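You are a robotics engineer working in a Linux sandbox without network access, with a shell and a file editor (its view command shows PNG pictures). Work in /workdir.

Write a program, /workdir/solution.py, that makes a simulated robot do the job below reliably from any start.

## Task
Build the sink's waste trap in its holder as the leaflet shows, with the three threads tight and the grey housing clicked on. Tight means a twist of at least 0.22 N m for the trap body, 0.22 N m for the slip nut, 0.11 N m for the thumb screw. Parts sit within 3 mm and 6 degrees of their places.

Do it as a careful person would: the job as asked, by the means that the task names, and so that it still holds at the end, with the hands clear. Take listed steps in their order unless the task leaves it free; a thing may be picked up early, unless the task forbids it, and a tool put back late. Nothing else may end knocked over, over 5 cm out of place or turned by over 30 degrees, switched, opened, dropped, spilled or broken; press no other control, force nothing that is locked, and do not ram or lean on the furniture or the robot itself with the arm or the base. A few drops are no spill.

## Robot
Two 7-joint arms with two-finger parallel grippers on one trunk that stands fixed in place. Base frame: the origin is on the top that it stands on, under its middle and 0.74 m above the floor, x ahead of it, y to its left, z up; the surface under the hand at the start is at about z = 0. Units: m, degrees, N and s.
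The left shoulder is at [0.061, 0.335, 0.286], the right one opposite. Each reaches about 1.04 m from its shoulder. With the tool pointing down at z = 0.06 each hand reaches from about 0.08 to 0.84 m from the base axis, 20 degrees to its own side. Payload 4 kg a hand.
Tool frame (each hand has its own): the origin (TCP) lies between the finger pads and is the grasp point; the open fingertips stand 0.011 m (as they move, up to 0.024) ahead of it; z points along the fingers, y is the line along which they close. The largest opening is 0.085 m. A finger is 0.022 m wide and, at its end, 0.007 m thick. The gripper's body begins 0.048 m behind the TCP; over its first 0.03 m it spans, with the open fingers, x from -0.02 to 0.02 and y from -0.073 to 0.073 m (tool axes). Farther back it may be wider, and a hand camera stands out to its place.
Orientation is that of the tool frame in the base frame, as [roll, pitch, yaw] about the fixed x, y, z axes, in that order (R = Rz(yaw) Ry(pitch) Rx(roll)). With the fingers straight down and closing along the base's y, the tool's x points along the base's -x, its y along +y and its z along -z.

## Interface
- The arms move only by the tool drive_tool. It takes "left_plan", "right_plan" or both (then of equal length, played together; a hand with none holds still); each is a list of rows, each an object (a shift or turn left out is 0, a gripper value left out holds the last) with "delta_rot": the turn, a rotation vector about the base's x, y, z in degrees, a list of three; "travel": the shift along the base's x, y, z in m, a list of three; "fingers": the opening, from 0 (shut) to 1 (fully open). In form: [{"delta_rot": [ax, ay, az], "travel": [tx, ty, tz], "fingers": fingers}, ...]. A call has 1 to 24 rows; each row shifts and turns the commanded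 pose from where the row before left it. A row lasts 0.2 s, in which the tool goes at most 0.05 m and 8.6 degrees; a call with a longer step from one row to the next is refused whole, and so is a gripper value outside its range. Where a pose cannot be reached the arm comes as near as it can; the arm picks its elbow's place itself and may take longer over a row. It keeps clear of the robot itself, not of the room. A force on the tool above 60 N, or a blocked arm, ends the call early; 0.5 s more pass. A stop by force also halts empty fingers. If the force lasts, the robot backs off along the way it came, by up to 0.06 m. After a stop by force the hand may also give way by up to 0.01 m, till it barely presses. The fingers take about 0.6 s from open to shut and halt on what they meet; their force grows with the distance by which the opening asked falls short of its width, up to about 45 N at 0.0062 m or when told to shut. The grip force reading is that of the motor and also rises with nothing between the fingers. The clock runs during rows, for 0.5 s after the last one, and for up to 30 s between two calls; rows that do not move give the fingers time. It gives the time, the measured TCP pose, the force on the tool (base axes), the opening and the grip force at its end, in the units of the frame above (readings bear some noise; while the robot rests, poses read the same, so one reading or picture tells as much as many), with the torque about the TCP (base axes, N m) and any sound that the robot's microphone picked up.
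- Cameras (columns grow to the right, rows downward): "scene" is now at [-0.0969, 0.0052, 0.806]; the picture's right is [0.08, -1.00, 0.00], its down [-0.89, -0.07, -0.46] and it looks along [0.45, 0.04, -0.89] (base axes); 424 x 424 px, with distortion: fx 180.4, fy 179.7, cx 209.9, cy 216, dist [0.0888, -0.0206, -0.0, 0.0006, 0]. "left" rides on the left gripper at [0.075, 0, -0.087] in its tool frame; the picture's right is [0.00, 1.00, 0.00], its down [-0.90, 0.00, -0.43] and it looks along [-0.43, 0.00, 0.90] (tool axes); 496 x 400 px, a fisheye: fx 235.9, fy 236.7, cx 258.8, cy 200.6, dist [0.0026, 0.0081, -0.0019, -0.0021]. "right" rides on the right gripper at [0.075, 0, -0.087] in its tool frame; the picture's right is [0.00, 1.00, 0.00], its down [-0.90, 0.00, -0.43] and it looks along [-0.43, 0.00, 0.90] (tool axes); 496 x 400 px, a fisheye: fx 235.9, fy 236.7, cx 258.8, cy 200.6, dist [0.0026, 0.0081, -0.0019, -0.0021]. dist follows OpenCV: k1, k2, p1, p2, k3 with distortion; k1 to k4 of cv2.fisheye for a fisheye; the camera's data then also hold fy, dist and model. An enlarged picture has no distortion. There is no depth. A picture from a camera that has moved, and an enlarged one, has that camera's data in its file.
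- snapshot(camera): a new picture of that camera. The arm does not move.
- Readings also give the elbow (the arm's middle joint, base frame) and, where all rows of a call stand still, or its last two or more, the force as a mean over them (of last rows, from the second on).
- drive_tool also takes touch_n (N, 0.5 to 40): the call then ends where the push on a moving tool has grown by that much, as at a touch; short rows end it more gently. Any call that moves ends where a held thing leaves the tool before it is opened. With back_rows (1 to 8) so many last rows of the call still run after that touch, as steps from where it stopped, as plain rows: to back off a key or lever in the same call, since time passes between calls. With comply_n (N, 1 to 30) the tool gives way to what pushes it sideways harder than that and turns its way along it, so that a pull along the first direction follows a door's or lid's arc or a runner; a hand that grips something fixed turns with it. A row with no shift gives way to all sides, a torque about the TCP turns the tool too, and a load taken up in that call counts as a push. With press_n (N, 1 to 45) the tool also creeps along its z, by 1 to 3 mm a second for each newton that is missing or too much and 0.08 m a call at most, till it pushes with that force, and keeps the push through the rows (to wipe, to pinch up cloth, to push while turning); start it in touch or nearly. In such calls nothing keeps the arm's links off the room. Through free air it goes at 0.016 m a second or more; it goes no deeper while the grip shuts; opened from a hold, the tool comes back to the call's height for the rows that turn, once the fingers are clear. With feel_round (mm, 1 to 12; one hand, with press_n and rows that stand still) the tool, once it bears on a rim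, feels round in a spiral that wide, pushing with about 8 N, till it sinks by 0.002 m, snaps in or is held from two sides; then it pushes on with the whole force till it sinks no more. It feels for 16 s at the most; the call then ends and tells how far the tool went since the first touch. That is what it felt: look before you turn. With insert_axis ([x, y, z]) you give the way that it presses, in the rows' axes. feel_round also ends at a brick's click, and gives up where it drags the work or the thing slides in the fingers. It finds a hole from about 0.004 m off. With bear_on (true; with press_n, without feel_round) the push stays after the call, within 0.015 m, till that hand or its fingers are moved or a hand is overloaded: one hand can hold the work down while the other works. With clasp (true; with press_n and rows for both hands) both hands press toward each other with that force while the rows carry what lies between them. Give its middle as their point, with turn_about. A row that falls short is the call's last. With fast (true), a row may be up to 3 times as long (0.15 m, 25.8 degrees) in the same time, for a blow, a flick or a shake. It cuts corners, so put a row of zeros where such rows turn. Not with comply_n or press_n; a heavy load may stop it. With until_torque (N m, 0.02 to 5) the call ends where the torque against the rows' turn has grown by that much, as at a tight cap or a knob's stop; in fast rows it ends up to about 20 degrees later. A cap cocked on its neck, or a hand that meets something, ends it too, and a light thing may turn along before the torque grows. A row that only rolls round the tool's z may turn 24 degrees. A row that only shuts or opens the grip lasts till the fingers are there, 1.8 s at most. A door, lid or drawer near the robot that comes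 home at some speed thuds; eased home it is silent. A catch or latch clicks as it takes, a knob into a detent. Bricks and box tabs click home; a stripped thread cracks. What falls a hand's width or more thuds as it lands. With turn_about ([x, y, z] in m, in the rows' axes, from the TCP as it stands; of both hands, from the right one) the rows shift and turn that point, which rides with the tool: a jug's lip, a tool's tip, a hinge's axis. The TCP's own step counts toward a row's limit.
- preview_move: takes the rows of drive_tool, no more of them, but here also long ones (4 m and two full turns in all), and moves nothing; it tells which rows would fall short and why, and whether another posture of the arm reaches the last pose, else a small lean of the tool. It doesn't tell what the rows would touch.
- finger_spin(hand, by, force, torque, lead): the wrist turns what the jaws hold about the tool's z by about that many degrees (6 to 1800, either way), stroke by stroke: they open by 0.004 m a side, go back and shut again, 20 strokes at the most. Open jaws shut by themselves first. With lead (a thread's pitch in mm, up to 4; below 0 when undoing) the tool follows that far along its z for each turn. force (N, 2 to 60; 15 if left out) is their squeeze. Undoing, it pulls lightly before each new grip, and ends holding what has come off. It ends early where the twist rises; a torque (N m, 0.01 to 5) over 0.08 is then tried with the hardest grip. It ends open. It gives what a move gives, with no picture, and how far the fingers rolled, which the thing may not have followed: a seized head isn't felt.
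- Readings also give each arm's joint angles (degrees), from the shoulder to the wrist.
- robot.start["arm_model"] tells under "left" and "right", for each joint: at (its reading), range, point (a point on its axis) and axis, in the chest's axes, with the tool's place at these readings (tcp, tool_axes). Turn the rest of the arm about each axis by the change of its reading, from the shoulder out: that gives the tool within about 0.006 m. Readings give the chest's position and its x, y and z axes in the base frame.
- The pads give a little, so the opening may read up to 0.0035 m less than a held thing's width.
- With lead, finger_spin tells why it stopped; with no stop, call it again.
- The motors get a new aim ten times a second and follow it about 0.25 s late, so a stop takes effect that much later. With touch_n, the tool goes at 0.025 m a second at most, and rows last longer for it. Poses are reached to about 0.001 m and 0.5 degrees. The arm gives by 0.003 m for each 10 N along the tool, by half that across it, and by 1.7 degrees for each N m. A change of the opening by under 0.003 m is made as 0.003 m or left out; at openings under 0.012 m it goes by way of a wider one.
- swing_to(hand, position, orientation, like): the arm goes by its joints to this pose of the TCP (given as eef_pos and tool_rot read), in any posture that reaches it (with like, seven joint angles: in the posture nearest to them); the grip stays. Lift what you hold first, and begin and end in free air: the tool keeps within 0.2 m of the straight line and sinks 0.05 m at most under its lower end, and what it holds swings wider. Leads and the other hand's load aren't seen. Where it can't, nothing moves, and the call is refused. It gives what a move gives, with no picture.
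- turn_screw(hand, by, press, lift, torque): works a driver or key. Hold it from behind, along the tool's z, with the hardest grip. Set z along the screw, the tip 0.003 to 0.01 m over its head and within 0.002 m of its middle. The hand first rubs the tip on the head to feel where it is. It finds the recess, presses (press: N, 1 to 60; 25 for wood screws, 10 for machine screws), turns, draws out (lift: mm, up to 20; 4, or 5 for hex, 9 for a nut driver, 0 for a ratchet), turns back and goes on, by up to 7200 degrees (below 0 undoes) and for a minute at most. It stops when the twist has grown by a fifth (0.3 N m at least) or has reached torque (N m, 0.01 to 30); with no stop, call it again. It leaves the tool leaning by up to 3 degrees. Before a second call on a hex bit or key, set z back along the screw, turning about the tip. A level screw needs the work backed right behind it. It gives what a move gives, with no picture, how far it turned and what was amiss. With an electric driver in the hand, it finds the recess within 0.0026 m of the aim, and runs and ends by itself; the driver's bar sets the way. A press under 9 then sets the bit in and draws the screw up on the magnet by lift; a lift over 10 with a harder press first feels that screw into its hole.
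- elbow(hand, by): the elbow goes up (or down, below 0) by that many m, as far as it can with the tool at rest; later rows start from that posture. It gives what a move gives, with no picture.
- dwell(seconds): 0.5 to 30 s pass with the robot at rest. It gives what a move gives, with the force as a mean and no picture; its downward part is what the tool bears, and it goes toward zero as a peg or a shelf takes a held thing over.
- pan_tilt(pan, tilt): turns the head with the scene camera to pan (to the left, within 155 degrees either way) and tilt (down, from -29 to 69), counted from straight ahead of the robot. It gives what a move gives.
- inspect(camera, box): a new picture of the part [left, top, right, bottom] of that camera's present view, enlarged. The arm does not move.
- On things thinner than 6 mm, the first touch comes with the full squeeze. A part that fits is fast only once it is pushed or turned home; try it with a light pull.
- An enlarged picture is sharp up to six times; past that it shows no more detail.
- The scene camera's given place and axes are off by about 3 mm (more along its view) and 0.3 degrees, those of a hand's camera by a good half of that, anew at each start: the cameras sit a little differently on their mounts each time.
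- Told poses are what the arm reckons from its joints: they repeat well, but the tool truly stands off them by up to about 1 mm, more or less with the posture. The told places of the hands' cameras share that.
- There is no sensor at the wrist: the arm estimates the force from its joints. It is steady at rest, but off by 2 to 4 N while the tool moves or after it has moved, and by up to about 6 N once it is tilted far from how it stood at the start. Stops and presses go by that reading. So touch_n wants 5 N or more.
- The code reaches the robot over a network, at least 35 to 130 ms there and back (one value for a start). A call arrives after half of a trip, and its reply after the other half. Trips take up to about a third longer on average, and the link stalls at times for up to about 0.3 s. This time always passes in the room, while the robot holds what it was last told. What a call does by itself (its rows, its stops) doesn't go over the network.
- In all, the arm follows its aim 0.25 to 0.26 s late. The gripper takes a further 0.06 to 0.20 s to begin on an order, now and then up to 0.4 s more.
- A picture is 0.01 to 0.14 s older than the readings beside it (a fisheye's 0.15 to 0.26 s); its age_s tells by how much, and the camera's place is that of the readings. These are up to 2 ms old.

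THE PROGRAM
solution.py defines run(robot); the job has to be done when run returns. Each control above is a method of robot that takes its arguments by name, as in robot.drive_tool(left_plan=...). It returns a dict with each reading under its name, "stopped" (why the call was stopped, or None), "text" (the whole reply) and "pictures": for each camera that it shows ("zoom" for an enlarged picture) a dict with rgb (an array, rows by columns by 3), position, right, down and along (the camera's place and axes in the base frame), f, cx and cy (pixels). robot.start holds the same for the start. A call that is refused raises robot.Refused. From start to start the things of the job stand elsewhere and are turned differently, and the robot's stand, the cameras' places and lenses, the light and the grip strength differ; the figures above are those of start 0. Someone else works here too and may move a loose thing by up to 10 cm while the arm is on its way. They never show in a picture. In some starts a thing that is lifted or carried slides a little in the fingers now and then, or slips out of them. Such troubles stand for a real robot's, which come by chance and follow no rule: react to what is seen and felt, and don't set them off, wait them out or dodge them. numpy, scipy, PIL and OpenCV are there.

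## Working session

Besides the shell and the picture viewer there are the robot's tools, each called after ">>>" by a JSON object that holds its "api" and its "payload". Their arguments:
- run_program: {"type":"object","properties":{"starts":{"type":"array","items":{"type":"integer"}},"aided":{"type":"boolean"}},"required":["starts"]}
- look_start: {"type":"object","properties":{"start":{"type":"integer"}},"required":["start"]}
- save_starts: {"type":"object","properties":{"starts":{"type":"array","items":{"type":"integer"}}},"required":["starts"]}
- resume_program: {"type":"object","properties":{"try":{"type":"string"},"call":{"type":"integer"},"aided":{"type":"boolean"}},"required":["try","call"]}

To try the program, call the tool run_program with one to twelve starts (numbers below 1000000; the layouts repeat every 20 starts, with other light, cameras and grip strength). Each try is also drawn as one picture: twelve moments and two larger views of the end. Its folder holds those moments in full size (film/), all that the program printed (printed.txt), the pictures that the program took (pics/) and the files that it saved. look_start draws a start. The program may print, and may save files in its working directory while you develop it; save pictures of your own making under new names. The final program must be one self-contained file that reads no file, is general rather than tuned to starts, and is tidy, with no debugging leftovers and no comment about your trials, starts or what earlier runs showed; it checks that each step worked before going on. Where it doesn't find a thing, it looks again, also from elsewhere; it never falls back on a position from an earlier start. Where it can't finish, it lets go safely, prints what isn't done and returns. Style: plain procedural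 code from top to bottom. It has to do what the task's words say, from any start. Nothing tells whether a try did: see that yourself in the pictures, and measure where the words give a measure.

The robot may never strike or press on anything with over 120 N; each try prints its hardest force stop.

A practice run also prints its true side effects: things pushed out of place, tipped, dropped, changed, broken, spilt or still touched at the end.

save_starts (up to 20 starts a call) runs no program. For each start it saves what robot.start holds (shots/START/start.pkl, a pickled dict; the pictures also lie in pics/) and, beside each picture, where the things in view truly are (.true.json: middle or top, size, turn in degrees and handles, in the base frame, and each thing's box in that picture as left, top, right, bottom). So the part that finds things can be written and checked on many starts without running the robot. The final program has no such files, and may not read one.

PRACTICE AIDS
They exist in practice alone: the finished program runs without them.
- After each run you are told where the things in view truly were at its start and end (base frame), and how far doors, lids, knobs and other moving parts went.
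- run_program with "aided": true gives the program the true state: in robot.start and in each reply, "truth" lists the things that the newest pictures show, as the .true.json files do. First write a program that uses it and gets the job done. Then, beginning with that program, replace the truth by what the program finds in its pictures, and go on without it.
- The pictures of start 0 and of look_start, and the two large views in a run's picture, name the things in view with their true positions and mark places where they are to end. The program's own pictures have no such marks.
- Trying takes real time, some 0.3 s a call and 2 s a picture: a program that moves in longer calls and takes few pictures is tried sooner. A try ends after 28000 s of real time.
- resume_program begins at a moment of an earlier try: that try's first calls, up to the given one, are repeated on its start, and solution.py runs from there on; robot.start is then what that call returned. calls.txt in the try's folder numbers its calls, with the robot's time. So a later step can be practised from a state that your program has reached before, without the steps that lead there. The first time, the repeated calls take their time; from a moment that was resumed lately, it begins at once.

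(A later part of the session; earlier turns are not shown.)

>>> {"api": "run_program", "payload": {"starts": [300,301,302,303,304,305,306,307,308,309]}}

```text
start 300: the program ran to its end; ended at 1614 s after 610 calls; force stops 0; side effects: none; picture: runs/072_start300/film.png
truly, at the start (base frame, m): trap cup middle [0.138, -0.062, 0.031], turned -163.0 degrees; cup seal middle [0.265, 0.089, 0.011], turned -92.0 degrees; dip tube middle [0.24, -0.087, 0.03], turned 105.0 degrees; inlet pipe middle [0.341, 0.14, 0.048], turned -9.0 degrees; pipe washer middle [0.35, 0.086, 0.012], turned -92.0 degrees; waste gasket middle [0.435, 0.083, 0.011], turned -92.0 degrees; waste strainer middle [0.439, -0.132, 0.006], turned 93.0 degrees; trap body middle [0.347, -0.256, 0.025], turned -86.0 degrees; slip nut middle [0.173, 0.11, 0.012], turned 148.0 degrees; waste housing middle [0.451, 0.243, 0.023], turned -177.0 degrees; thumb screw middle [0.226, 0.011, 0.01], turned -39.0 degrees; short flask middle [0.438, -0.435, 0.04], turned -90.0 degrees; soap grate middle [0.378, -0.355, 0.007], turned -86.0 degrees; trap leaflet middle [0.614, 0.012, 0.133], turned -88.0 degrees; seal rest middle [0.35, 0.086, 0.005], turned -92.0 degrees; neck seal middle [0.343, -0.445, 0.005], turned -90.0 degrees
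truly, at the end (base frame, m): trap cup middle [0.348, -0.05, 0.043], turned -151.0 degrees; cup seal middle [0.348, -0.05, 0.059], turned -94.0 degrees; inlet pipe middle [0.348, -0.051, 0.145], turned -11.0 degrees; waste gasket middle [0.348, -0.05, 0.219], turned -87.0 degrees; waste strainer middle [0.348, -0.05, 0.218], turned 92.0 degrees; trap body middle [0.347, -0.067, 0.102], turned -90.0 degrees; slip nut middle [0.348, -0.05, 0.141], turned 127.0 degrees; waste housing middle [0.348, -0.051, 0.198], turned -178.0 degrees; thumb screw middle [0.348, -0.051, 0.22], turned 166.0 degrees; bamboo tray middle [0.308, 0.75, 0.018], turned -90.0 degrees; stone stand middle [0.323, -0.632, 0.011], turned -90.0 degrees; black collar middle [0.258, -0.435, 0.013], turned -90.0 degrees; tall flask middle [0.438, -0.835, 0.055], turned -90.0 degrees; bristle head middle [0.443, -0.735, 0.023], turned -90.0 degrees; long pump tube middle [0.408, -0.964, 0.07], turned -90.0 degrees; neck seal middle [0.343, -0.445, 0.005], turned -90.0 degrees
Setback: the fingers did not get hold of the housing.
The trap is built, tight and clicked on.

start 301: the program ran to its end; ended at 1413 s after 549 calls; force stops 0; side effects: none; picture: runs/072_start301/film.png
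truly, at the start (base frame, m): trap cup middle [0.44, 0.189, 0.031], turned -163.0 degrees; cup seal middle [0.302, 0.316, 0.011], turned -83.0 degrees; dip tube middle [0.235, 0.001, 0.03], turned 36.0 degrees; inlet pipe middle [0.26, 0.226, 0.048], turned -1.0 degrees; pipe washer middle [0.387, 0.326, 0.012], turned -83.0 degrees; waste gasket middle [0.471, 0.335, 0.011], turned -83.0 degrees; waste strainer middle [0.154, 0.18, 0.006], turned -53.0 degrees; trap body middle [0.419, 0.047, 0.025], turned 127.0 degrees; slip nut middle [0.248, 0.593, 0.012], turned -29.0 degrees; waste housing middle [0.165, 0.34, 0.023], turned -47.0 degrees; thumb screw middle [0.316, 0.044, 0.01], turned 48.0 degrees; soap grate middle [0.378, -0.155, 0.007], turned -86.0 degrees; screw block middle [0.288, 0.465, 0.011], turned -90.0 degrees; trap leaflet middle [0.62, 0.177, 0.133], turned -91.0 degrees; seal rest middle [0.387, 0.326, 0.005], turned -83.0 degrees; black pump head middle [0.265, -0.16, 0.009], turned -90.0 degrees
truly, at the end (base frame, m): trap cup middle [0.348, 0.15, 0.043], turned -152.0 degrees; cup seal middle [0.348, 0.151, 0.059], turned -79.0 degrees; dip tube middle [0.348, 0.151, 0.067], turned 33.0 degrees; inlet pipe middle [0.348, 0.15, 0.145], turned 0.0 degrees; pipe washer middle [0.348, 0.15, 0.146], turned -95.0 degrees; waste gasket middle [0.348, 0.15, 0.219], turned -89.0 degrees; waste strainer middle [0.348, 0.15, 0.218], turned -54.0 degrees; trap body middle [0.348, 0.133, 0.102], turned -89.0 degrees; slip nut middle [0.348, 0.15, 0.141], turned -49.0 degrees; waste housing middle [0.348, 0.15, 0.198], turned -48.0 degrees; thumb screw middle [0.348, 0.15, 0.22], turned -91.0 degrees; long pump tube middle [0.408, -0.764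, 0.07], turned -90.0 degrees; short pump tube middle [0.408, -0.816, 0.085], turned -90.0 degrees; pump block middle [0.408, -0.79, 0.047], turned -90.0 degrees; tall flask middle [0.438, -0.635, 0.055], turned -90.0 degrees; screw block middle [0.288, 0.465, 0.011], turned -90.0 degrees
The trap is built, tight and clicked on.

start 302: the program ran to its end; ended at 1553 s after 567 calls; force stops 0; side effects: none; picture: runs/072_start302/film.png
truly, at the start (base frame, m): trap cup middle [0.188, -0.227, 0.031], turned -132.0 degrees; cup seal middle [0.19, 0.081, 0.011], turned -87.0 degrees; dip tube middle [0.232, -0.087, 0.03], turned 144.0 degrees; inlet pipe middle [0.294, 0.009, 0.048], turned 30.0 degrees; pipe washer middle [0.275, 0.085, 0.012], turned -87.0 degrees; waste gasket middle [0.36, 0.089, 0.011], turned -87.0 degrees; waste strainer middle [0.447, 0.244, 0.006], turned 4.0 degrees; trap body middle [0.34, -0.188, 0.025], turned 154.0 degrees; slip nut middle [0.454, -0.047, 0.012], turned 138.0 degrees; waste housing middle [0.106, 0.205, 0.023], turned -27.0 degrees; thumb screw middle [0.348, 0.325, 0.01], turned 74.0 degrees; trap leaflet middle [0.622, 0.01, 0.133], turned -90.0 degrees; screw block middle [0.288, 0.265, 0.011], turned -90.0 degrees; seal rest middle [0.275, 0.085, 0.005], turned -87.0 degrees; soap grate middle [0.378, -0.355, 0.007], turned -86.0 degrees; short flask middle [0.438, -0.435, 0.04], turned -90.0 degrees
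truly, at the end (base frame, m): trap cup middle [0.348, -0.05, 0.043], turned -31.0 degrees; cup seal middle [0.348, -0.05, 0.059], turned -86.0 degrees; dip tube middle [0.348, -0.051, 0.067], turned 144.0 degrees; inlet pipe middle [0.348, -0.05, 0.145], turned 28.0 degrees; pipe washer middle [0.348, -0.05, 0.146], turned -95.0 degrees; waste gasket middle [0.348, -0.05, 0.219], turned -87.0 degrees; waste strainer middle [0.348, -0.051, 0.218], turned 3.0 degrees; trap body middle [0.347, -0.067, 0.102], turned -92.0 degrees; slip nut middle [0.348, -0.05, 0.141], turned 133.0 degrees; waste housing middle [0.348, -0.05, 0.198], turned -28.0 degrees; thumb screw middle [0.348, -0.05, 0.22], turned -87.0 degrees; bamboo tray middle [0.308, 0.75, 0.018], turned -90.0 degrees; stone stand middle [0.323, -0.632, 0.011], turned -90.0 degrees; black collar middle [0.258, -0.435, 0.013], turned -90.0 degrees; tall flask middle [0.438, -0.835, 0.055], turned -90.0 degrees; bristle head middle [0.443, -0.735, 0.023], turned -90.0 degrees
The trap is built, tight and clicked on.

start 303: the program ran to its end; ended at 1577 s after 602 calls; force stops 0; side effects: none; picture: runs/072_start303/film.png
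truly, at the start (base frame, m): trap cup middle [0.237, -0.078, 0.031], turned 62.0 degrees; cup seal middle [0.225, 0.107, 0.011], turned -90.0 degrees; dip tube middle [0.222, -0.235, 0.03], turned -8.0 degrees; inlet pipe middle [0.119, 0.221, 0.048], turned -156.0 degrees; pipe washer middle [0.31, 0.107, 0.012], turned -90.0 degrees; waste gasket middle [0.395, 0.108, 0.011], turned -90.0 degrees; waste strainer middle [0.195, 0.321, 0.006], turned -61.0 degrees; trap body middle [0.349, -0.217, 0.025], turned -106.0 degrees; slip nut middle [0.597, 0.273, 0.012], turned -34.0 degrees; waste housing middle [0.404, 0.262, 0.023], turned -142.0 degrees; thumb screw middle [0.386, 0.023, 0.01], turned -122.0 degrees; trap leaflet middle [0.595, 0.004, 0.133], turned -90.0 degrees; soap grate middle [0.378, -0.355, 0.007], turned -86.0 degrees; screw block middle [0.288, 0.265, 0.011], turned -90.0 degrees; short flask middle [0.438, -0.435, 0.04], turned -90.0 degrees; black pump head middle [0.265, -0.36, 0.009], turned -90.0 degrees
truly, at the end (base frame, m): trap cup middle [0.348, -0.05, 0.043], turned 28.0 degrees; inlet pipe middle [0.348, -0.05, 0.145], turned -156.0 degrees; waste gasket middle [0.348, -0.05, 0.219], turned -85.0 degrees; waste strainer middle [0.348, -0.05, 0.218], turned -60.0 degrees; trap body middle [0.347, -0.067, 0.102], turned -92.0 degrees; slip nut middle [0.348, -0.05, 0.141], turned -51.0 degrees; waste housing middle [0.348, -0.05, 0.198], turned -141.0 degrees; thumb screw middle [0.348, -0.05, 0.22], turned 3.0 degrees; bamboo tray middle [0.308, 0.75, 0.018], turned -90.0 degrees; stone stand middle [0.323, -0.632, 0.011], turned -90.0 degrees; black collar middle [0.258, -0.435, 0.013], turned -90.0 degrees; tall flask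 middle [0.438, -0.835, 0.055], turned -90.0 degrees; bristle head middle [0.443, -0.735, 0.023], turned -90.0 degrees; long pump tube middle [0.408, -0.964, 0.07], turned -90.0 degrees; neck seal middle [0.343, -0.445, 0.005], turned -90.0 degrees; soap block middle [0.443, -0.535, 0.014], turned -6.0 degrees
Setback: the fingers did not get hold of the screw.
The trap is built, tight and clicked on.

start 304: the program ran to its end; ended at 1490 s after 567 calls; force stops 0; side effects: none; picture: runs/072_start304/film.png
truly, at the start (base frame, m): trap cup middle [0.075, -0.167, 0.031], turned 141.0 degrees; cup seal middle [0.24, 0.031, 0.011], turned -89.0 degrees; dip tube middle [0.22, -0.198, 0.03], turned 54.0 degrees; inlet pipe middle [0.254, 0.102, 0.048], turned 1.0 degrees; pipe washer middle [0.325, 0.033, 0.012], turned -89.0 degrees; waste gasket middle [0.41, 0.034, 0.011], turned -89.0 degrees; waste strainer middle [0.007, 0.117, 0.006], turned -80.0 degrees; trap body middle [0.39, -0.095, 0.026], turned 158.0 degrees; slip nut middle [0.156, -0.035, 0.012], turned -4.0 degrees; waste housing middle [0.398, 0.258, 0.023], turned -28.0 degrees; thumb screw middle [0.37, 0.156, 0.01], turned 129.0 degrees; trap leaflet middle [0.573, -0.015, 0.133], turned -89.0 degrees; soap grate middle [0.328, -0.405, 0.007], turned -86.0 degrees; short flask middle [0.388, -0.485, 0.04], turned -90.0 degrees; seal rest middle [0.325, 0.033, 0.005], turned -89.0 degrees; screw block middle [0.238, 0.215, 0.011], turned -90.0 degrees
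truly, at the end (base frame, m): trap cup middle [0.297, -0.1, 0.043], turned 150.0 degrees; cup seal middle [0.297, -0.1, 0.059], turned -85.0 degrees; dip tube middle [0.297, -0.1, 0.067], turned 55.0 degrees; inlet pipe middle [0.297, -0.1, 0.145], turned 0.0 degrees; pipe washer middle [0.297, -0.1, 0.146], turned -87.0 degrees; waste gasket middle [0.297, -0.101, 0.219], turned -87.0 degrees; waste strainer middle [0.297, -0.1, 0.218], turned -80.0 degrees; trap body middle [0.297, -0.117, 0.102], turned -91.0 degrees; slip nut middle [0.297, -0.1, 0.141], turned -24.0 degrees; waste housing middle [0.297, -0.1, 0.198], turned -27.0 degrees; thumb screw middle [0.297, -0.1, 0.22], turned -98.0 degrees; bamboo tray middle [0.258, 0.7, 0.018], turned -90.0 degrees; stone stand middle [0.273, -0.682, 0.011], turned -90.0 degrees; black collar middle [0.208, -0.485, 0.013], turned -90.0 degrees; bristle head middle [0.393, -0.785, 0.023], turned -90.0 degrees; neck seal middle [0.293, -0.495, 0.005], turned -90.0 degrees
Setback: the fingers did not get hold of the tube.
The trap is built, tight and clicked on.

start 305: the program ran to its end; ended at 1553 s after 626 calls; force stops 0; side effects: none; picture: runs/072_start305/film.png
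truly, at the start (base frame, m): trap cup middle [0.19, -0.104, 0.031], turned -75.0 degrees; cup seal middle [0.181, 0.244, 0.011], turned -93.0 degrees; dip tube middle [0.045, 0.107, 0.03], turned -121.0 degrees; inlet pipe middle [0.051, 0.453, 0.048], turned 153.0 degrees; pipe washer middle [0.266, 0.239, 0.012], turned -93.0 degrees; waste gasket middle [0.351, 0.235, 0.011], turned -93.0 degrees; waste strainer middle [0.124, 0.037, 0.006], turned -92.0 degrees; trap body middle [0.333, -0.029, 0.025], turned 112.0 degrees; slip nut middle [0.132, 0.133, 0.012], turned 113.0 degrees; waste housing middle [0.21, 0.319, 0.023], turned 89.0 degrees; thumb screw middle [0.091, 0.248, 0.01], turned 132.0 degrees; trap leaflet middle [0.511, 0.108, 0.133], turned -88.0 degrees; seal rest middle [0.266, 0.239, 0.005], turned -93.0 degrees; screw block middle [0.188, 0.415, 0.011], turned -90.0 degrees; soap grate middle [0.278, -0.205, 0.007], turned -86.0 degrees; short flask middle [0.338, -0.285, 0.04], turned -90.0 degrees
truly, at the end (base frame, m): trap cup middle [0.248, 0.1, 0.043], turned -31.0 degrees; cup seal middle [0.249, 0.1, 0.059], turned -99.0 degrees; inlet pipe middle [0.249, 0.1, 0.145], turned 155.0 degrees; pipe washer middle [0.249, 0.1, 0.146], turned -93.0 degrees; waste gasket middle [0.249, 0.1, 0.219], turned -93.0 degrees; waste strainer middle [0.249, 0.101, 0.218], turned -92.0 degrees; trap body middle [0.265, 0.103, 0.102], turned 8.0 degrees; slip nut middle [0.248, 0.1, 0.141], turned 95.0 degrees; waste housing middle [0.249, 0.1, 0.198], turned 89.0 degrees; thumb screw middle [0.249, 0.1, 0.22], turned -104.0 degrees; long pump tube middle [0.308, -0.814, 0.07], turned -90.0 degrees; short pump tube middle [0.308, -0.866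, 0.085], turned -90.0 degrees; tall flask middle [0.338, -0.685, 0.055], turned -90.0 degrees; pump block middle [0.308, -0.84, 0.047], turned -90.0 degrees; bristle head middle [0.343, -0.585, 0.023], turned -90.0 degrees; bamboo tray middle [0.208, 0.9, 0.018], turned -90.0 degrees
The trap is built, tight and clicked on.

start 306: the program ran to its end; ended at 1777 s after 705 calls; force stops 0; side effects: none; picture: runs/072_start306/film.png
truly, at the start (base frame, m): trap cup middle [0.384, -0.265, 0.031], turned 75.0 degrees; cup seal middle [0.246, 0.157, 0.011], turned -106.0 degrees; dip tube middle [0.453, 0.024, 0.03], turned -72.0 degrees; inlet pipe middle [0.168, 0.057, 0.048], turned 155.0 degrees; pipe washer middle [0.328, 0.134, 0.012], turned -106.0 degrees; waste gasket middle [0.41, 0.111, 0.011], turned -106.0 degrees; waste strainer middle [0.083, 0.122, 0.006], turned 8.0 degrees; trap body middle [0.285, -0.033, 0.028], turned 35.0 degrees; slip nut middle [0.184, -0.156, 0.012], turned 72.0 degrees; waste housing middle [0.397, 0.275, 0.023], turned 12.0 degrees; thumb screw middle [0.264, 0.331, 0.01], turned -156.0 degrees; screw block middle [0.288, 0.265, 0.011], turned -90.0 degrees; seal rest middle [0.328, 0.134, 0.005], turned -106.0 degrees; trap leaflet middle [0.613, 0.054, 0.133], turned -89.0 degrees; soap grate middle [0.378, -0.355, 0.007], turned -86.0 degrees; short flask middle [0.438, -0.435, 0.04], turned -90.0 degrees
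truly, at the end (base frame, m): trap cup middle [0.348, -0.05, 0.043], turned 90.0 degrees; cup seal middle [0.347, -0.05, 0.059], turned -100.0 degrees; dip tube middle [0.348, -0.051, 0.067], turned -68.0 degrees; inlet pipe middle [0.348, -0.05, 0.145], turned 161.0 degrees; pipe washer middle [0.347, -0.05, 0.146], turned -111.0 degrees; waste gasket middle [0.347, -0.05, 0.219], turned -96.0 degrees; waste strainer middle [0.348, -0.051, 0.218], turned 6.0 degrees; trap body middle [0.347, -0.067, 0.102], turned -91.0 degrees; slip nut middle [0.348, -0.05, 0.141], turned 57.0 degrees; waste housing middle [0.348, -0.05, 0.198], turned 17.0 degrees; thumb screw middle [0.348, -0.05, 0.22], turned -20.0 degrees; bamboo tray middle [0.308, 0.75, 0.018], turned -90.0 degrees; stone stand middle [0.323, -0.632, 0.011], turned -90.0 degrees; black collar middle [0.258, -0.435, 0.013], turned -90.0 degrees; tall flask middle [0.438, -0.835, 0.055], turned -90.0 degrees; bristle head middle [0.443, -0.735, 0.023], turned -90.0 degrees
Setback: the arm was stopped: stopped (right hand): the held thing left the tool; the commanded pose is now the measured one.
The trap is built, tight and clicked on.

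start 307: the program ran to its end; ended at 1493 s after 573 calls; force stops 0; side effects: none; picture: runs/072_start307/film.png
truly, at the start (base frame, m): trap cup middle [0.244, 0.009, 0.031], turned 47.0 degrees; cup seal middle [0.29, 0.271, 0.011], turned -101.0 degrees; dip tube middle [0.475, 0.157, 0.03], turned 108.0 degrees; inlet pipe middle [0.229, 0.097, 0.048], turned 114.0 degrees; pipe washer middle [0.373, 0.254, 0.012], turned -101.0 degrees; waste gasket middle [0.457, 0.237, 0.011], turned -101.0 degrees; waste strainer middle [0.158, 0.426, 0.006], turned 103.0 degrees; trap body middle [0.415, -0.035, 0.025], turned 66.0 degrees; slip nut middle [0.383, 0.392, 0.012], turned -174.0 degrees; waste housing middle [0.178, 0.294, 0.023], turned 179.0 degrees; thumb screw middle [0.2, 0.152, 0.01], turned 7.0 degrees; soap grate middle [0.378, -0.155, 0.007], turned -86.0 degrees; black pump head middle [0.264, -0.16, 0.009], turned -90.0 degrees; screw block middle [0.288, 0.465, 0.011], turned -90.0 degrees; short flask middle [0.438, -0.235, 0.04], turned -90.0 degrees; trap leaflet middle [0.622, 0.21, 0.133], turned -90.0 degrees
truly, at the end (base frame, m): trap cup middle [0.348, 0.15, 0.043], turned 88.0 degrees; cup seal middle [0.348, 0.15, 0.059], turned -103.0 degrees; dip tube middle [0.347, 0.15, 0.067], turned 107.0 degrees; inlet pipe middle [0.348, 0.15, 0.145], turned 116.0 degrees; pipe washer middle [0.348, 0.151, 0.146], turned -95.0 degrees; waste gasket middle [0.348, 0.151, 0.219], turned -101.0 degrees; waste strainer middle [0.348, 0.151, 0.218], turned 101.0 degrees; trap body middle [0.348, 0.133, 0.102], turned -88.0 degrees; slip nut middle [0.348, 0.15, 0.141], turned 171.0 degrees; waste housing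 middle [0.348, 0.15, 0.198], turned -178.0 degrees; thumb screw middle [0.348, 0.15, 0.22], turned -164.0 degrees; long pump tube middle [0.408, -0.764, 0.07], turned -90.0 degrees; short pump tube middle [0.408, -0.816, 0.085], turned -90.0 degrees; pump block middle [0.408, -0.79, 0.047], turned -90.0 degrees; tall flask middle [0.438, -0.635, 0.055], turned -90.0 degrees; screw block middle [0.29, 0.466, 0.011], turned -90.0 degrees
The trap is built, tight and clicked on.

start 308: the program ran to its end; ended at 1740 s after 670 calls; force stops 0; side effects: none; picture: runs/072_start308/film.png
truly, at the start (base frame, m): trap cup middle [0.388, -0.333, 0.031], turned -18.0 degrees; cup seal middle [0.26, -0.022, 0.011], turned -96.0 degrees; dip tube middle [0.182, 0.019, 0.03], turned 5.0 degrees; inlet pipe middle [0.41, -0.108, 0.048], turned -109.0 degrees; pipe washer middle [0.344, -0.031, 0.012], turned -96.0 degrees; waste gasket middle [0.429, -0.04, 0.011], turned -96.0 degrees; waste strainer middle [0.196, 0.253, 0.006], turned 95.0 degrees; trap body middle [0.439, -0.218, 0.025], turned -76.0 degrees; slip nut middle [0.357, 0.055, 0.012], turned -80.0 degrees; waste housing middle [0.388, 0.218, 0.023], turned -114.0 degrees; thumb screw middle [0.072, 0.068, 0.01], turned 0.0 degrees; trap leaflet middle [0.617, -0.127, 0.133], turned -90.0 degrees; seal rest middle [0.344, -0.031, 0.005], turned -96.0 degrees; screw block middle [0.288, 0.165, 0.011], turned -90.0 degrees; soap grate middle [0.378, -0.455, 0.007], turned -86.0 degrees; black pump head middle [0.264, -0.46, 0.009], turned -90.0 degrees
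truly, at the end (base frame, m): trap cup middle [0.348, -0.15, 0.043], turned -32.0 degrees; cup seal middle [0.349, -0.15, 0.059], turned -102.0 degrees; dip tube middle [0.349, -0.15, 0.067], turned 5.0 degrees; inlet pipe middle [0.349, -0.15, 0.145], turned -117.0 degrees; pipe washer middle [0.348, -0.15, 0.146], turned -83.0 degrees; waste gasket middle [0.349, -0.15, 0.219], turned -100.0 degrees; waste strainer middle [0.348, -0.15, 0.218], turned 91.0 degrees; trap body middle [0.347, -0.167, 0.102], turned -95.0 degrees; slip nut middle [0.348, -0.15, 0.141], turned -105.0 degrees; waste housing middle [0.349, -0.15, 0.198], turned -117.0 degrees; thumb screw middle [0.349, -0.15, 0.22], turned 6.0 degrees; bamboo tray middle [0.308, 0.65, 0.018], turned -90.0 degrees; stone stand middle [0.323, -0.732, 0.011], turned -90.0 degrees; black collar middle [0.258, -0.535, 0.013], turned -90.0 degrees; neck seal middle [0.343, -0.545, 0.005], turned -90.0 degrees; black pump head middle [0.264, -0.46, 0.009], turned -90.0 degrees
Setback: the arm was stopped: stopped (right hand): the held thing left the tool; the commanded pose is now the measured one.
The trap is built, tight and clicked on.

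start 309: the program ran to its end; ended at 1497 s after 595 calls; force stops 0; side effects: none; picture: runs/072_start309/film.png
truly, at the start (base frame, m): trap cup middle [0.366, -0.213, 0.031], turned 77.0 degrees; cup seal middle [0.217, 0.101, 0.011], turned -83.0 degrees; dip tube middle [0.459, -0.24, 0.03], turned 144.0 degrees; inlet pipe middle [0.283, 0.358, 0.048], turned 35.0 degrees; pipe washer middle [0.301, 0.111, 0.012], turned -83.0 degrees; waste gasket middle [0.385, 0.122, 0.011], turned -83.0 degrees; waste strainer middle [0.219, -0.075, 0.006], turned -167.0 degrees; trap body middle [0.425, -0.063, 0.028], turned -147.0 degrees; slip nut middle [0.382, 0.278, 0.012], turned 44.0 degrees; waste housing middle [0.141, 0.256, 0.023], turned -70.0 degrees; thumb screw middle [0.256, 0.027, 0.01], turned 102.0 degrees; short flask middle [0.438, -0.435, 0.04], turned -90.0 degrees; soap grate middle [0.378, -0.355, 0.007], turned -86.0 degrees; screw block middle [0.288, 0.265, 0.011], turned -90.0 degrees; seal rest middle [0.301, 0.111, 0.005], turned -83.0 degrees; trap leaflet middle [0.619, 0.024, 0.133], turned -90.0 degrees
truly, at the end (base frame, m): trap cup middle [0.348, -0.05, 0.043], turned 89.0 degrees; cup seal middle [0.348, -0.049, 0.059], turned -83.0 degrees; dip tube middle [0.349, -0.05, 0.067], turned 139.0 degrees; inlet pipe middle [0.348, -0.05, 0.145], turned 37.0 degrees; pipe washer middle [0.349, -0.05, 0.146], turned -85.0 degrees; waste gasket middle [0.348, -0.051, 0.219], turned -83.0 degrees; waste strainer middle [0.348, -0.051, 0.218], turned -166.0 degrees; trap body middle [0.348, -0.067, 0.102], turned -90.0 degrees; slip nut middle [0.348, -0.05, 0.141], turned 31.0 degrees; waste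 housing middle [0.348, -0.05, 0.198], turned -70.0 degrees; thumb screw middle [0.348, -0.05, 0.22], turned -72.0 degrees; bamboo tray middle [0.308, 0.75, 0.018], turned -90.0 degrees; stone stand middle [0.323, -0.632, 0.011], turned -90.0 degrees; black collar middle [0.258, -0.435, 0.013], turned -90.0 degrees; tall flask middle [0.438, -0.835, 0.055], turned -90.0 degrees; bristle head middle [0.443, -0.735, 0.023], turned -90.0 degrees
The trap is built, tight and clicked on.
```

View /workdir/runs/072_start305/film.png

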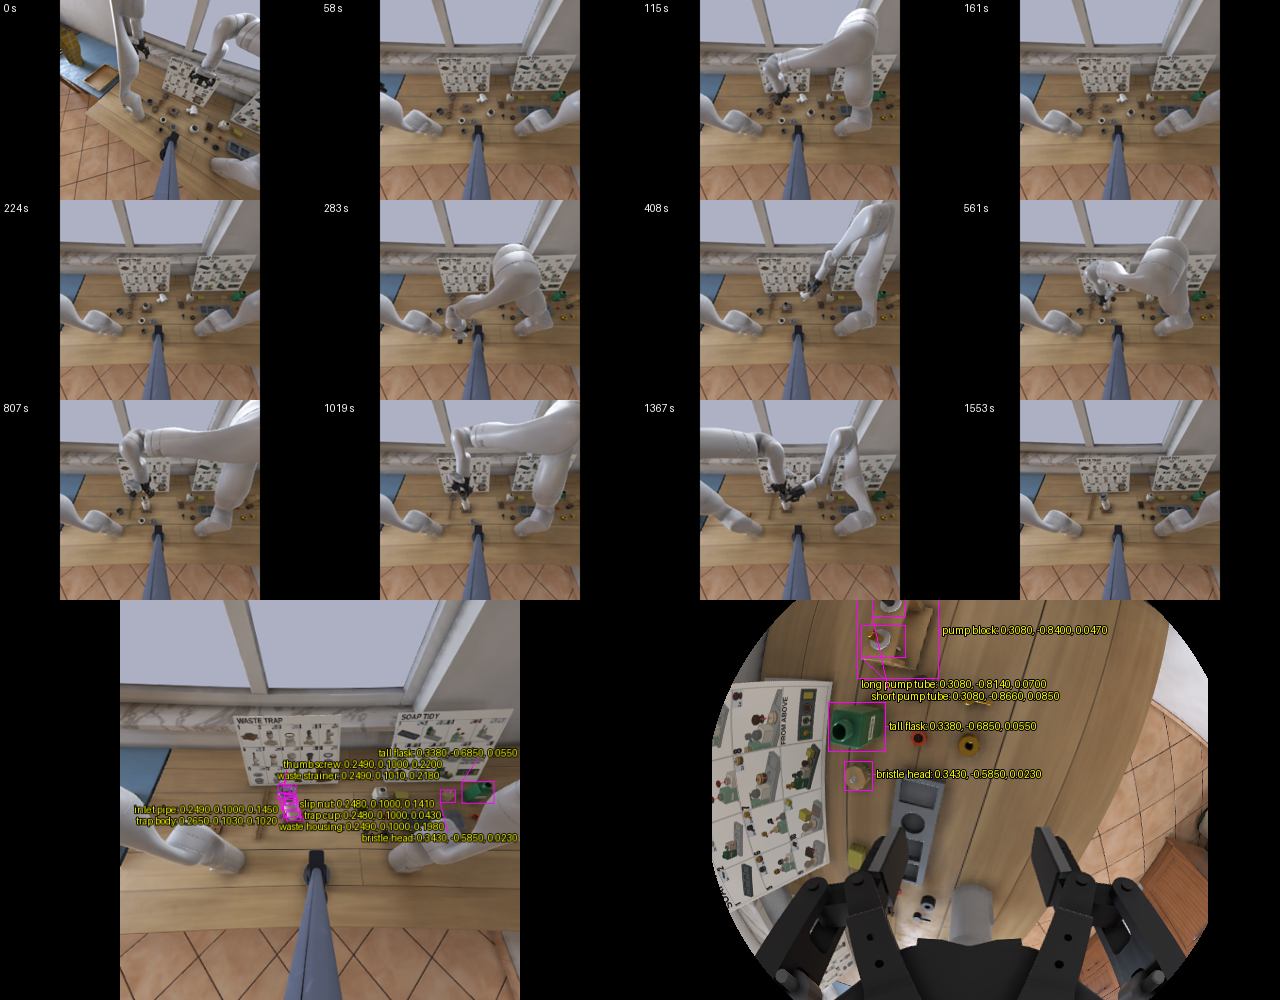

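```bash
cd /workdir/dev; cat p4.py
```

```text
# ---------------------------------------------------------------- planning

PARKED = np.array([-75.0, 10, 0, 95, 0, 75, 0])
ROOMY = 0.025
APPROACH = 0.075
SCREW_IN_BLOCK = 0.006


def obstacles(*without):
    parts = [part_posts(name, pose) for name, pose in job['poses'].items() if name not in without]
    return np.vstack([fixed_posts(), job['clutter'], job['rail'], *parts])


def parked_balls(hand):
    return np.vstack([arm_balls(hand, PARKED), placed(forward(hand, PARKED)[2], gripper_balls(0.085)[:3])])


def posture(hand, poses, balls, posts, near=None):
    """The room along these neighbouring tool poses and the joints at the first, in the best posture."""
    best = -1.0, None
    idle = body_balls(other(hand)) if job['steadying'] == other(hand) else parked_balls(other(hand))
    for swivel in (0, 25, -25, 50, -50):
        chain = [solve_arm(hand, poses[0], swivel, near)]
        for pose in poses[1:]:
            chain.append(None if chain[-1] is None else solve_arm(hand, pose, swivel, chain[-1]))
        if chain[-1] is None or np.abs(np.diff(chain, axis=0)).max(initial=0) > 50:
            continue
        room = min(ROOMY, *[arm_gap(hand, joints, balls, posts, idle) for joints in chain])
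        spare = min((JOINT_LIMITS - np.abs(chain)).min(), 15)
        score = room * (1 - abs(swivel) / 150) * (0.5 + spare / 30) if room > 0 else room
        if score > best[0]:
            best = score, chain[0]
        if score > ROOMY * 0.8:
            break
    return best


def room_at(hand, joints, balls, posts, idle):
    ends = placed(forward(hand, joints)[2], balls)
    return min(arm_gap(hand, joints, balls, posts, idle), (ends[:, 2] - ends[:, 3]).min())


def way_room(start, end, room_of, grace=0.02):
    """The least room on a swing from one posture to another; near its ends, less is needed by grace."""
    span, room = np.abs(end - start).max(), ROOMY
    for share in np.linspace(0, 1, int(span / (4 if grace else 1.5)) + 3):
        room = min(room, room_of(start + share * (end - start)) + max(0, grace - 0.002 * span * min(share, 1 - share)))
        if room < 0:
            break
    return room


def raised(hand, joints, balls, posts):
    """Postures above this one, with the tool as it is or else pointing down."""
    tool = forward(hand, joints)[2]
    level = aligning(tool[:3, 2], -Z) @ tool[:3, :3]
    out = unit((tool[:3, 3] - shoulder(hand)) * [1, 1, 0])
    for height in (0.14, 0.22, 0.32, 0.42):
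        place = tool[:3, 3] + max(height - tool[2, 3], 0.03) * Z
        for pose in (frame(place, tool[:3, :3]), frame(place, level), frame(place + 0.08 * out, level)):
            room, higher = posture(hand, [pose], balls, posts, joints)
            if room > 0 and np.abs(higher - joints).max() < 70:
                yield higher
                break


def held_high(goal):
    return np.array([0.0, 5, 0, 75, 0, 85, goal[6]])


def detours(goal):
    """No posture on the way at first, then one with the hand held high, then others like it."""
    yield []
    yield [held_high(goal)]
    for _ in range(16):
        yield [np.clip(held_high(goal) + job['chance'].uniform(-1, 1, 7) * [70, 15, 0, 25, 60, 25, 90], -160, 160)]


def winding_way(hand, start, goal, room_of):
    """A way out of tight places, found by growing random branches from both of its ends until they meet."""
    def spare(joints):
        x, _, z = forward(hand, joints)[2][:3, 3]
        wanted = least + 0.25 * MM * min(norm(joints - start), norm(joints - goal))
        return min(room_of(joints) - min(wanted, 0.02), x + 0.25, 0.55 - z)

    def clear(a, b):
        return spare(b) > 0 and way_room(a, b, spare, 0) > 0

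    def nearest(branches, joints):
        return min(branches, key=lambda branch: norm(branch[-1] - joints))

    least = min(6 * MM, 0.7 * room_of(start), 0.7 * room_of(goal))
    corners, trees = np.array([start, goal, held_high(goal)]), ([[start]], [[goal]])
    low, high = np.clip([corners.min(0) - 35, corners.max(0) + 35], 3 - JOINT_LIMITS, JOINT_LIMITS - 3)
    for count in range(3000 if least > 2.5 * MM else 0):
        aim = job['chance'].uniform(low, high)
        branch = nearest(trees[count % 2], aim)
        branch = [*branch, branch[-1] + unit(aim - branch[-1]) * job['chance'].uniform(8, 60)]
        if clear(*branch[-2:]):
            trees[count % 2].append(branch)
            met = nearest(trees[1 - count % 2], branch[-1])
            if clear(met[-1], branch[-1]):
                return shortened(met + branch[::-1] if count % 2 else branch + met[::-1], clear)
    raise Setback('there is no clear way for the arm')


def shortened(way, clear):
    """The stops after the first that cannot be left out of a way."""
    if len(way) < 2:
        return []
    stop = next((k for k in range(len(way) - 1, 1, -1) if clear(way[0], way[k])), 1)
    return [way[stop], *shortened(way[stop:], clear)]


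def whim():
    """A small random bonus for a choice, which grows with each setback so that another one gets its turn."""
    return job['setbacks'] * 2 * MM * job['chance'].random()


def find_way(hand, goal, balls, posts):
    """Postures that lead to the goal with room to spare, over as low a way as will do."""
    def room_of(joints):
        return room_at(hand, joints, balls, posts, idle)

    start, idle = joints_of(hand), body_balls(other(hand))[::2]
    firsts, lasts = [[end, *raised(hand, end, balls, posts)] for end in (start, goal)]
    rooms, best = {}, (-1.0, None)
    for count, middle in enumerate(detours(goal)):
        if count > 1 and best[0] > 0.008:
            break
        for i, k in sorted(np.ndindex(len(firsts), len(lasts)), key=lambda pair: (max(pair), sum(pair))):
            way = [start, *[firsts[i]] * (i > 0), *middle, *[lasts[k]] * (k > 0), goal]
            room = ROOMY
            for a, b in zip(way, way[1:]):
                key = a.tobytes(), b.tobytes()
                if key not in rooms:
                    rooms[key] = way_room(a, b, room_of)
                room = min(room, rooms[key])
                if room <= best[0]:
                    break
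            if room >= 0.02:
                return way[1:]
            best = max(best, (room, way[1:]), key=first)
    return best[1] if best[0] > 3 * MM else winding_way(hand, start, goal, room_of)


def swing_along(hand, goal, pose=None):
    """Swings in pieces that are short enough for the tool to follow the way that was checked."""
    start = joints_of(hand)
    places = np.array([forward(hand, joints)[2][:3, 3] for joints in np.linspace(start, goal, 9)])
    bulge = np.linalg.norm(places - np.linspace(places[0], places[-1], 9), axis=1).max()
    if bulge < 0.12 and places[:, 2].min() > places[[0, -1], 2].min() - 0.025 and swing(hand, goal, pose):
        return
    if np.abs(goal - start).max() > 12:
        swing_along(hand, (start + goal) / 2)
        swing_along(hand, goal, pose)
    elif move(hand, forward(hand, goal)[2] if pose is None else pose):
        raise Setback('the arm was stopped on its way')


def tool_balls(hand):
    """The gripper and what it holds, in the tool's frame."""
    grip = job['load'].get(hand)
    return np.vstack([gripper_balls(width_of(hand))] + ([part_balls(grip['name'], grip['held'])] if grip else []))


def travel(hand, joints, pose=None):
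    if joints is not PARKED and not job['steadying']:
        park(other(hand))
    way = find_way(hand, joints, tool_balls(hand), obstacles())
    for stop in way[:-1]:
        swing_along(hand, stop)
    swing_along(hand, joints, pose)
    if joints is not PARKED:
        drive(hand, [{}] * 3)


def park(hand):
    if norm(tool_of(hand)[:3, 3] - forward(hand, PARKED)[2][:3, 3]) > 0.02:
        travel(hand, PARKED)


def attitude_of(pose):
    """Whether a part stands (0), lies (90) or is upside down (180)."""
    return 90 * round(angle_between(pose[:3, 2], Z) / 90)


def opening_for(width):
    return width + (11 * MM if width < 0.01 else 18 * MM)


def pinch(point, width, axes, beyond=8 * MM):
    """The tool's pose with its fingertips that far beyond a point, but clear of the table."""
    tool = frame(point + (beyond - tip_reach(width)) * axes[:, 2], axes)
    lowest = apply(tool, tip_reach(width) * Z)[2] - 11 * MM * abs(axes[2, 0])
    return shifted(tool, max(0, 2 * MM - lowest) * Z)


def wall_point(name, pose, axes):
    """The underside of a ring's wall on the side of the tool's y."""
    out = unit(axes[:, 1] - (axes[:, 1] @ pose[:3, 2]) * pose[:3, 2])
    return pose[:3, 3] + SOLIDS[name][0]['corners'][:, 0].mean() * out


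def high_side(name, pose):
    """The greatest height of a part's lower rim."""
    return pose[2, 3] + radius_of(name) * norm(pose[:2, 2])


def ring_grips(name, pose, pitch):
    """The pinches on a ring's wall, each as deep as what lies under it allows; on the trap, only at its high side."""
    wall, posts = np.ptp(SOLIDS[name][0]['corners'][:, 0]), obstacles(name)
    for axes in (downward(yaw, pitch) for yaw in range(0, 360, 15)):
        point = wall_point(name, pose, axes)
        under = (np.hypot(*(posts[:, :2] - point[:2]).T) < posts[:, 2] + 8 * MM) & (posts[:, 4] < point[2] + 3 * MM)
        depth = np.clip(point[2] - posts[under, 4].max(initial=0), 0, 3.5 * MM) + 0.7 * MM
        tips = point + (8 * MM * abs(axes[2, 0]) - depth) * Z
        if not in_trap(name) or point[2] > high_side(name, pose) - 1.5 * MM:
            yield frame(tips - tip_reach(wall) * axes[:, 2], axes), wall


def edge_grips(name, pose, pitch):
    """The pinches from above on a ring that stands on its edge."""
    axis = pose[:3, 2]
    top = middle_of(name, pose) + (radius_of(name) - 2 * MM) * unit(Z - axis[2] * axis)
    for side in (90, -90):
        yield pinch(top, height_of(name), downward(heading(axis) + side, pitch), 6 * MM), height_of(name)


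def boss_grips(name, pose, pitch):
    """The grips on the boss of a strainer that is upside down, with the fingertips' corners just over its flange."""
    width = 2 * SOLIDS[name][0]['corners'][2, 0]
    for axes in (downward(yaw, pitch) for yaw in range(0, 360, 15)):
        tips = apply(pose, 7.8 * MM * Z) + 11 * MM * np.sign(axes[2, 0].round(2)) * axes[:, 0]
        yield frame(tips - tip_reach(width) * axes[:, 2], axes), width


def grips_on(name, pose, pitch):
    """The grips on a part with the tool leaning by pitch, as (tool pose, width)."""
    if name in RINGS:
        yield from (edge_grips if attitude_of(pose) == 90 else ring_grips)(name, pose, pitch)
        return
    if name == 'strainer' and attitude_of(pose) == 180:
        yield from boss_grips(name, pose, pitch)
        return
    width, deep, height, ledge = np.array(GRIPS[name]) * MM
    axis, lying = pose[:3, 2], attitude_of(pose) == 90
    for yaw in heading(axis) + np.array([0, 180]) if lying else range(0, 360, 15):
        axes = downward(yaw, pitch)
        along = axis @ axes
        if abs(along[1]) > 0.1:
            continue
        if along[2] < -0.99:
            yield pinch(apply(pose, deep * Z), width, axes, 0), width
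        elif along[2] < 0.25 or not lying:
            clear = ledge + 11 * MM * abs(along[0]) + 8 * MM * max(0, -along[2])
            yield pinch(apply(pose, max(height, clear) * Z), width, axes), width
        if lying and abs(pitch) <= 25 and name == 'body':
            yield pinch(apply(pose @ OUTLET, 0.049 * Z), 0.031, downward(yaw + 90, pitch)), 0.031
            if along[2] > -0.05:
                yield pinch(apply(pose, 0.006 * Z), 0.057, axes), 0.057
        elif lying and abs(pitch) <= 25 and height_of(name) < 0.065:
            yield pinch(middle_of(name, pose), height_of(name), downward(yaw + 90, pitch)), height_of(name)


def backed(tool, by=APPROACH):
    """The pose from which the hand comes in: back along the fingers, and mostly up."""
    return shifted(tool, by * unit(Z - tool[:3, 2]))


def well_backed(name, pose, tool):
    """Whether a ring is pinched where the rail or the table backs it, so that it cannot be squeezed out downward."""
    point = wall_point(name, pose, tool[:3, :3])
    return point[2] < 2 * MM or bool((np.linalg.norm(job['rail'][:, :2] - point[:2], axis=1) < 9 * MM).any())


def grip_options(name, pose, pitches, around_it, hands=HANDS, wanted=lambda held: True):
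    """The grips that can be reached, the best first; pitches are listed from the most welcome on."""
    options = []
    for rank, pitch in enumerate(pitches):
        for tool, width in [*grips_on(name, pose, pitch), *(grips_on(name, pose, -pitch) if pitch else ())]:
            posts, bonus = around_it, -0.005 * rank
            if name in RINGS:
                posts = posts[posts[:, 4] > wall_point(name, pose, tool[:3, :3])[2] + 3 * MM]
                bonus += 0.008 * well_backed(name, pose, tool)
            balls, held = gripper_balls(opening_for(width)), inverse(tool) @ pose
            way_in = [backed(tool), backed(tool, APPROACH / 2), tool]
            lifted = np.vstack([part_balls(name, way @ held) for way in way_in[:2]])
            gap = min(gap_to_posts(placed(tool, balls), posts), gap_to_posts(lifted, fixed_posts()))
            for hand in hands if wanted(held) and gap >= 0 else ():
                room, joints = posture(hand, way_in, balls, posts, joints_of(hand))
                stretch = norm((pose[:3, 3] - shoulder(hand))[:2])
                if room > 1.5 * MM:
                    merit = min(room, 0.018) + 0.1 * room + bonus + whim()
                    merit -= 0.01 * abs(stretch - 0.35) + 1e-5 * abs(joints[6] - 90)
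                    options.append({'name': name, 'hand': hand, 'held': held, 'width': width, 'joints': joints,
                                    'room': room, 'merit': merit})
        if any(option['room'] > 0.015 for option in options):
            break
    return sorted(options, key=lambda option: -option['merit'])


def lean_of(held):
    """The angle between a held part's axis and the way back along the tool."""
    return angle_between(held[:3, 2], -Z)


def direct_grips(name, pose, posts, hands=HANDS):
    """The grips with which a part can go into the trap."""
    return [] if attitude_of(pose) else grip_options(name, pose, (0, 15), posts, hands)


def righting_grips(name, pose, posts):
    """The grips with which a part can be stood upright, or laid on its side if it is upside down."""
    if attitude_of(pose) == 180:
        return grip_options(name, pose, (45, 55), posts)
    pitches = (45, 35, 25, 55) if attitude_of(pose) else (0, 15, 30, 45, 60)
    return grip_options(name, pose, pitches, posts, wanted=lambda held: lean_of(held) < 70)


def shifting_grips(name, pose, posts):
    """The grips with which a part can only be laid down elsewhere."""
    pitches = {0: (), 90: (0, 12, 25), 180: (0, 15)}[attitude_of(pose)]
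    return grip_options(name, pose, pitches, posts)


def site_posts():
    """The room that the finished trap needs, with the circle that its outlet sweeps."""
    x, y, _ = job['poses']['holder'][:3, 3]
    return np.array([(x, y, 0.03, 0, 0.225), (x, y, 0.066, 0.082, 0.122)])


def free_spots(near, posts):
    """Places in front of the robot where a part could be put down, the best first."""
    spots = np.array([(x, y, 0.0) for x in np.arange(0.17, 0.5, 0.02) for y in np.arange(-0.35, 0.56, 0.02)])
    posts = posts[posts[:, 0] < 0.62]
    room = (np.hypot(spots[:, :1] - posts[:, 0], spots[:, 1:2] - posts[:, 1]) - posts[:, 2]).min(1)
    merit = np.minimum(room, 0.09) - 0.05 * np.linalg.norm(spots - near, axis=1) + [3 * whim() for _ in spots]
    chosen = []
    for k in np.argsort(-merit):
        if room[k] > 0.04 and all(norm(spots[k] - spot) > 0.07 for spot in chosen):
            chosen.append(spots[k])
    return chosen[:8]


def put_down_option(grip, targets, posts, rise=0.04, enough=0.8 * ROOMY):
    """The roomiest of these poses for a part that is held this way, as (room, pose, joints above it)."""
    hand, opened = grip['hand'], gripper_balls(opening_for(grip['width']))
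    balls = np.vstack([opened, part_balls(grip['name'], grip['held'])])
    best = -1.0, None, None
    for target in targets:
        tool = target @ inverse(grip['held'])
        if tool[2, 2] > -0.3 or gap_to_posts(placed(tool, balls), posts) <= best[0]:
            continue
        room, joints = posture(hand, [shifted(tool, rise * Z), tool], balls, posts, joints_of(hand))
        room = min(room, posture(hand, [tool, backed(tool)], opened, posts)[0])
        if room > best[0]:
            best = room, target, joints
        if room > enough:
            break
    return best


def on_table(name, axes, spot):
    """The pose in which a part that is turned this way touches the table at a spot."""
    pose = frame(spot - height_of(name) / 2 * axes[:, 2], axes)
    return shifted(pose, -rim_points(name, pose)[:, 2].min() * Z)


def best_attitude(grip):
    """How far from upright a part that is held this way is best set down."""
    name, lean = grip['name'], lean_of(grip['held'])
    if name in RINGS and abs(grip['held'][1, 2]) > 0.6:
        # A ring that is held by its faces is set down aslant, so that it tips over.
        return 50
    if 115 < lean < 155:
        # The nut would topple right over if it were set down aslant.
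        return 90 if name == 'nut' else 75
    return 0 if lean < 74 else 90 if lean < 155 else 180


def plan_put_down(grip, near, attitude=None):
    """Where a held part can be put: upright if the grip allows, the screw in its block, or else as it goes."""
    name, back = grip['name'], unit(-grip['held'][2, :3] * [1, 1, 0])
    attitude = attitude or best_attitude(grip)
    turned = [about_z(yaw) @ turn(np.cross(back, Z), attitude) for yaw in range(0, 360, 30)]
    if name == 'screw' and attitude == 0:
        hole = job['poses']['block'][:3, 3] + SCREW_IN_BLOCK * Z
        return put_down_option(grip, [frame(hole, a) for a in turned], obstacles(name, 'block'), 0.05)
    posts = np.vstack([obstacles(name), site_posts()])
    targets = (on_table(name, axes, spot) for spot in free_spots(near, posts) for axes in turned)
    if attitude == 90:
        targets = (target for target in targets if easy_to_right(name, target, posts))
    return put_down_option(grip, targets, posts)


def easy_to_right(name, pose, posts):
    grips = [grip for grip in righting_grips(name, pose, posts) if grip['room'] > 0.012]
    return any(plan_put_down(grip, pose[:3, 3])[0] > 0.01 for grip in from_both_sides(grips, 1))


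def from_both_sides(grips, count):
    """The best grips with the camera toward the part's top, and the best with it toward its foot."""
    sides = [[grip for grip in grips if (grip['held'][0, 2] > 0) == side][:count] for side in (True, False)]
    return sorted(sum(sides, []), key=lambda grip: -grip['merit'])


def plan_regrip(name, posts):
    """The grip by which a part is best brought nearer to standing free; None if there is none."""
    pose, best = job['poses'][name], (2 * MM, None)
    for grips in (righting_grips, shifting_grips):
        for grip in from_both_sides(grips(name, pose, posts), 4):
            if grip['room'] > best[0] + 3 * MM * bool(best[1]):
                room = min(grip['room'], plan_put_down(grip, pose[:3, 3])[0])
                best = max(best, (room, dict(grip, room=room)), key=first)
        if best[0] > 6 * MM:
            break
    return best[1]


def ease_of(name, posts):
    """The room that the best way of taking a part has among these obstacles."""
    grips = direct_grips(name, job['poses'][name], posts)[:1] or [plan_regrip(name, posts)]
    return grips[0]['room'] if grips[0] else 0.0


def shut_in(name):
    """Whether the growing trap would hit a loose part or keep the hands from it."""
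    pose, earlier = job['poses'][name], ORDER[:ORDER.index(name) + 1]
    if name in RINGS or norm((pose[:3, 3] - job['poses']['holder'][:3, 3])[:2]) > 0.22:
        return False
    if gap_to_posts(part_balls(name, pose), site_posts()) < 6 * MM:
        return True
    later = ease_of(name, np.vstack([obstacles(*earlier), site_posts()]))
    return later < 6 * MM and ease_of(name, obstacles(name)) > later + MM
```

```bash
cd /workdir; ls; ls *.png dev/*.png 2>/dev/null | head -60; ls runs/001_start0/ runs/001_start0/pics | head -50; cd runs; for r in 0[5-7]*_start*; do s=${r##*start}; if [ -f $r/log.txt ]; then echo -n "$r "; grep "fit1 body" $r/log.txt | tail -1 | grep -o "yaw [-0-9.]*" | paste -sd' '; fi; done | awk '{print $1, $NF}' | paste -sd' ' | fold -w 200
```

```text
__pycache__
dev
pics
runs
shots
solution.py
start0
tab.py
050_start18 050_start18 051_start4 051_start4 052_start19 052_start19 053_start2 053_start2 054_start4 054_start4 055_start13 055_start13 056_start16 056_start16 057_start19 057_start19 058_start18 05
8_start18 059_start40 -93.0 059_start41 -93.0 059_start42 -94.0 059_start44 -90.0 059_start45 -90.0 059_start48 -87.0 059_start52 -88.0 059_start54 -89.0 059_start58 -87.0 059_start59 -94.0 061_start4
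7 -87.0 061_start49 -93.0 061_start50 -84.0 061_start51 -93.0 061_start53 -89.0 061_start55 -92.0 061_start56 -93.0 061_start57 -92.0 061_start64 -84.0 061_start68 -92.0 062_start64 062_start64 063_st
art64 063_start64 064_start64 064_start64 065_start120 -84.0 065_start121 -88.0 065_start122 -90.0 065_start123 -91.0 065_start125 -95.0 065_start126 -90.0 065_start127 -94.0 065_start129 -90.0 066_st
art127 066_start127 067_start120 067_start120 068_start122 068_start122 069_start122 069_start122 069_start127 069_start127 070_start122 070_start122 070_start127 070_start127 071_start201 -91.0 071_s
tart203 -86.0 071_start205 -84.0 071_start207 -90.0 071_start209 -86.0 071_start211 -93.0 071_start213 -95.0 071_start215 -88.0 071_start217 -87.0 071_start219 -87.0 071_start222 -89.0 071_start228 -9
3.0ls: cannot access 'runs/001_start0/': No such file or directory
ls: cannot access 'runs/001_start0/pics': No such file or directory
```

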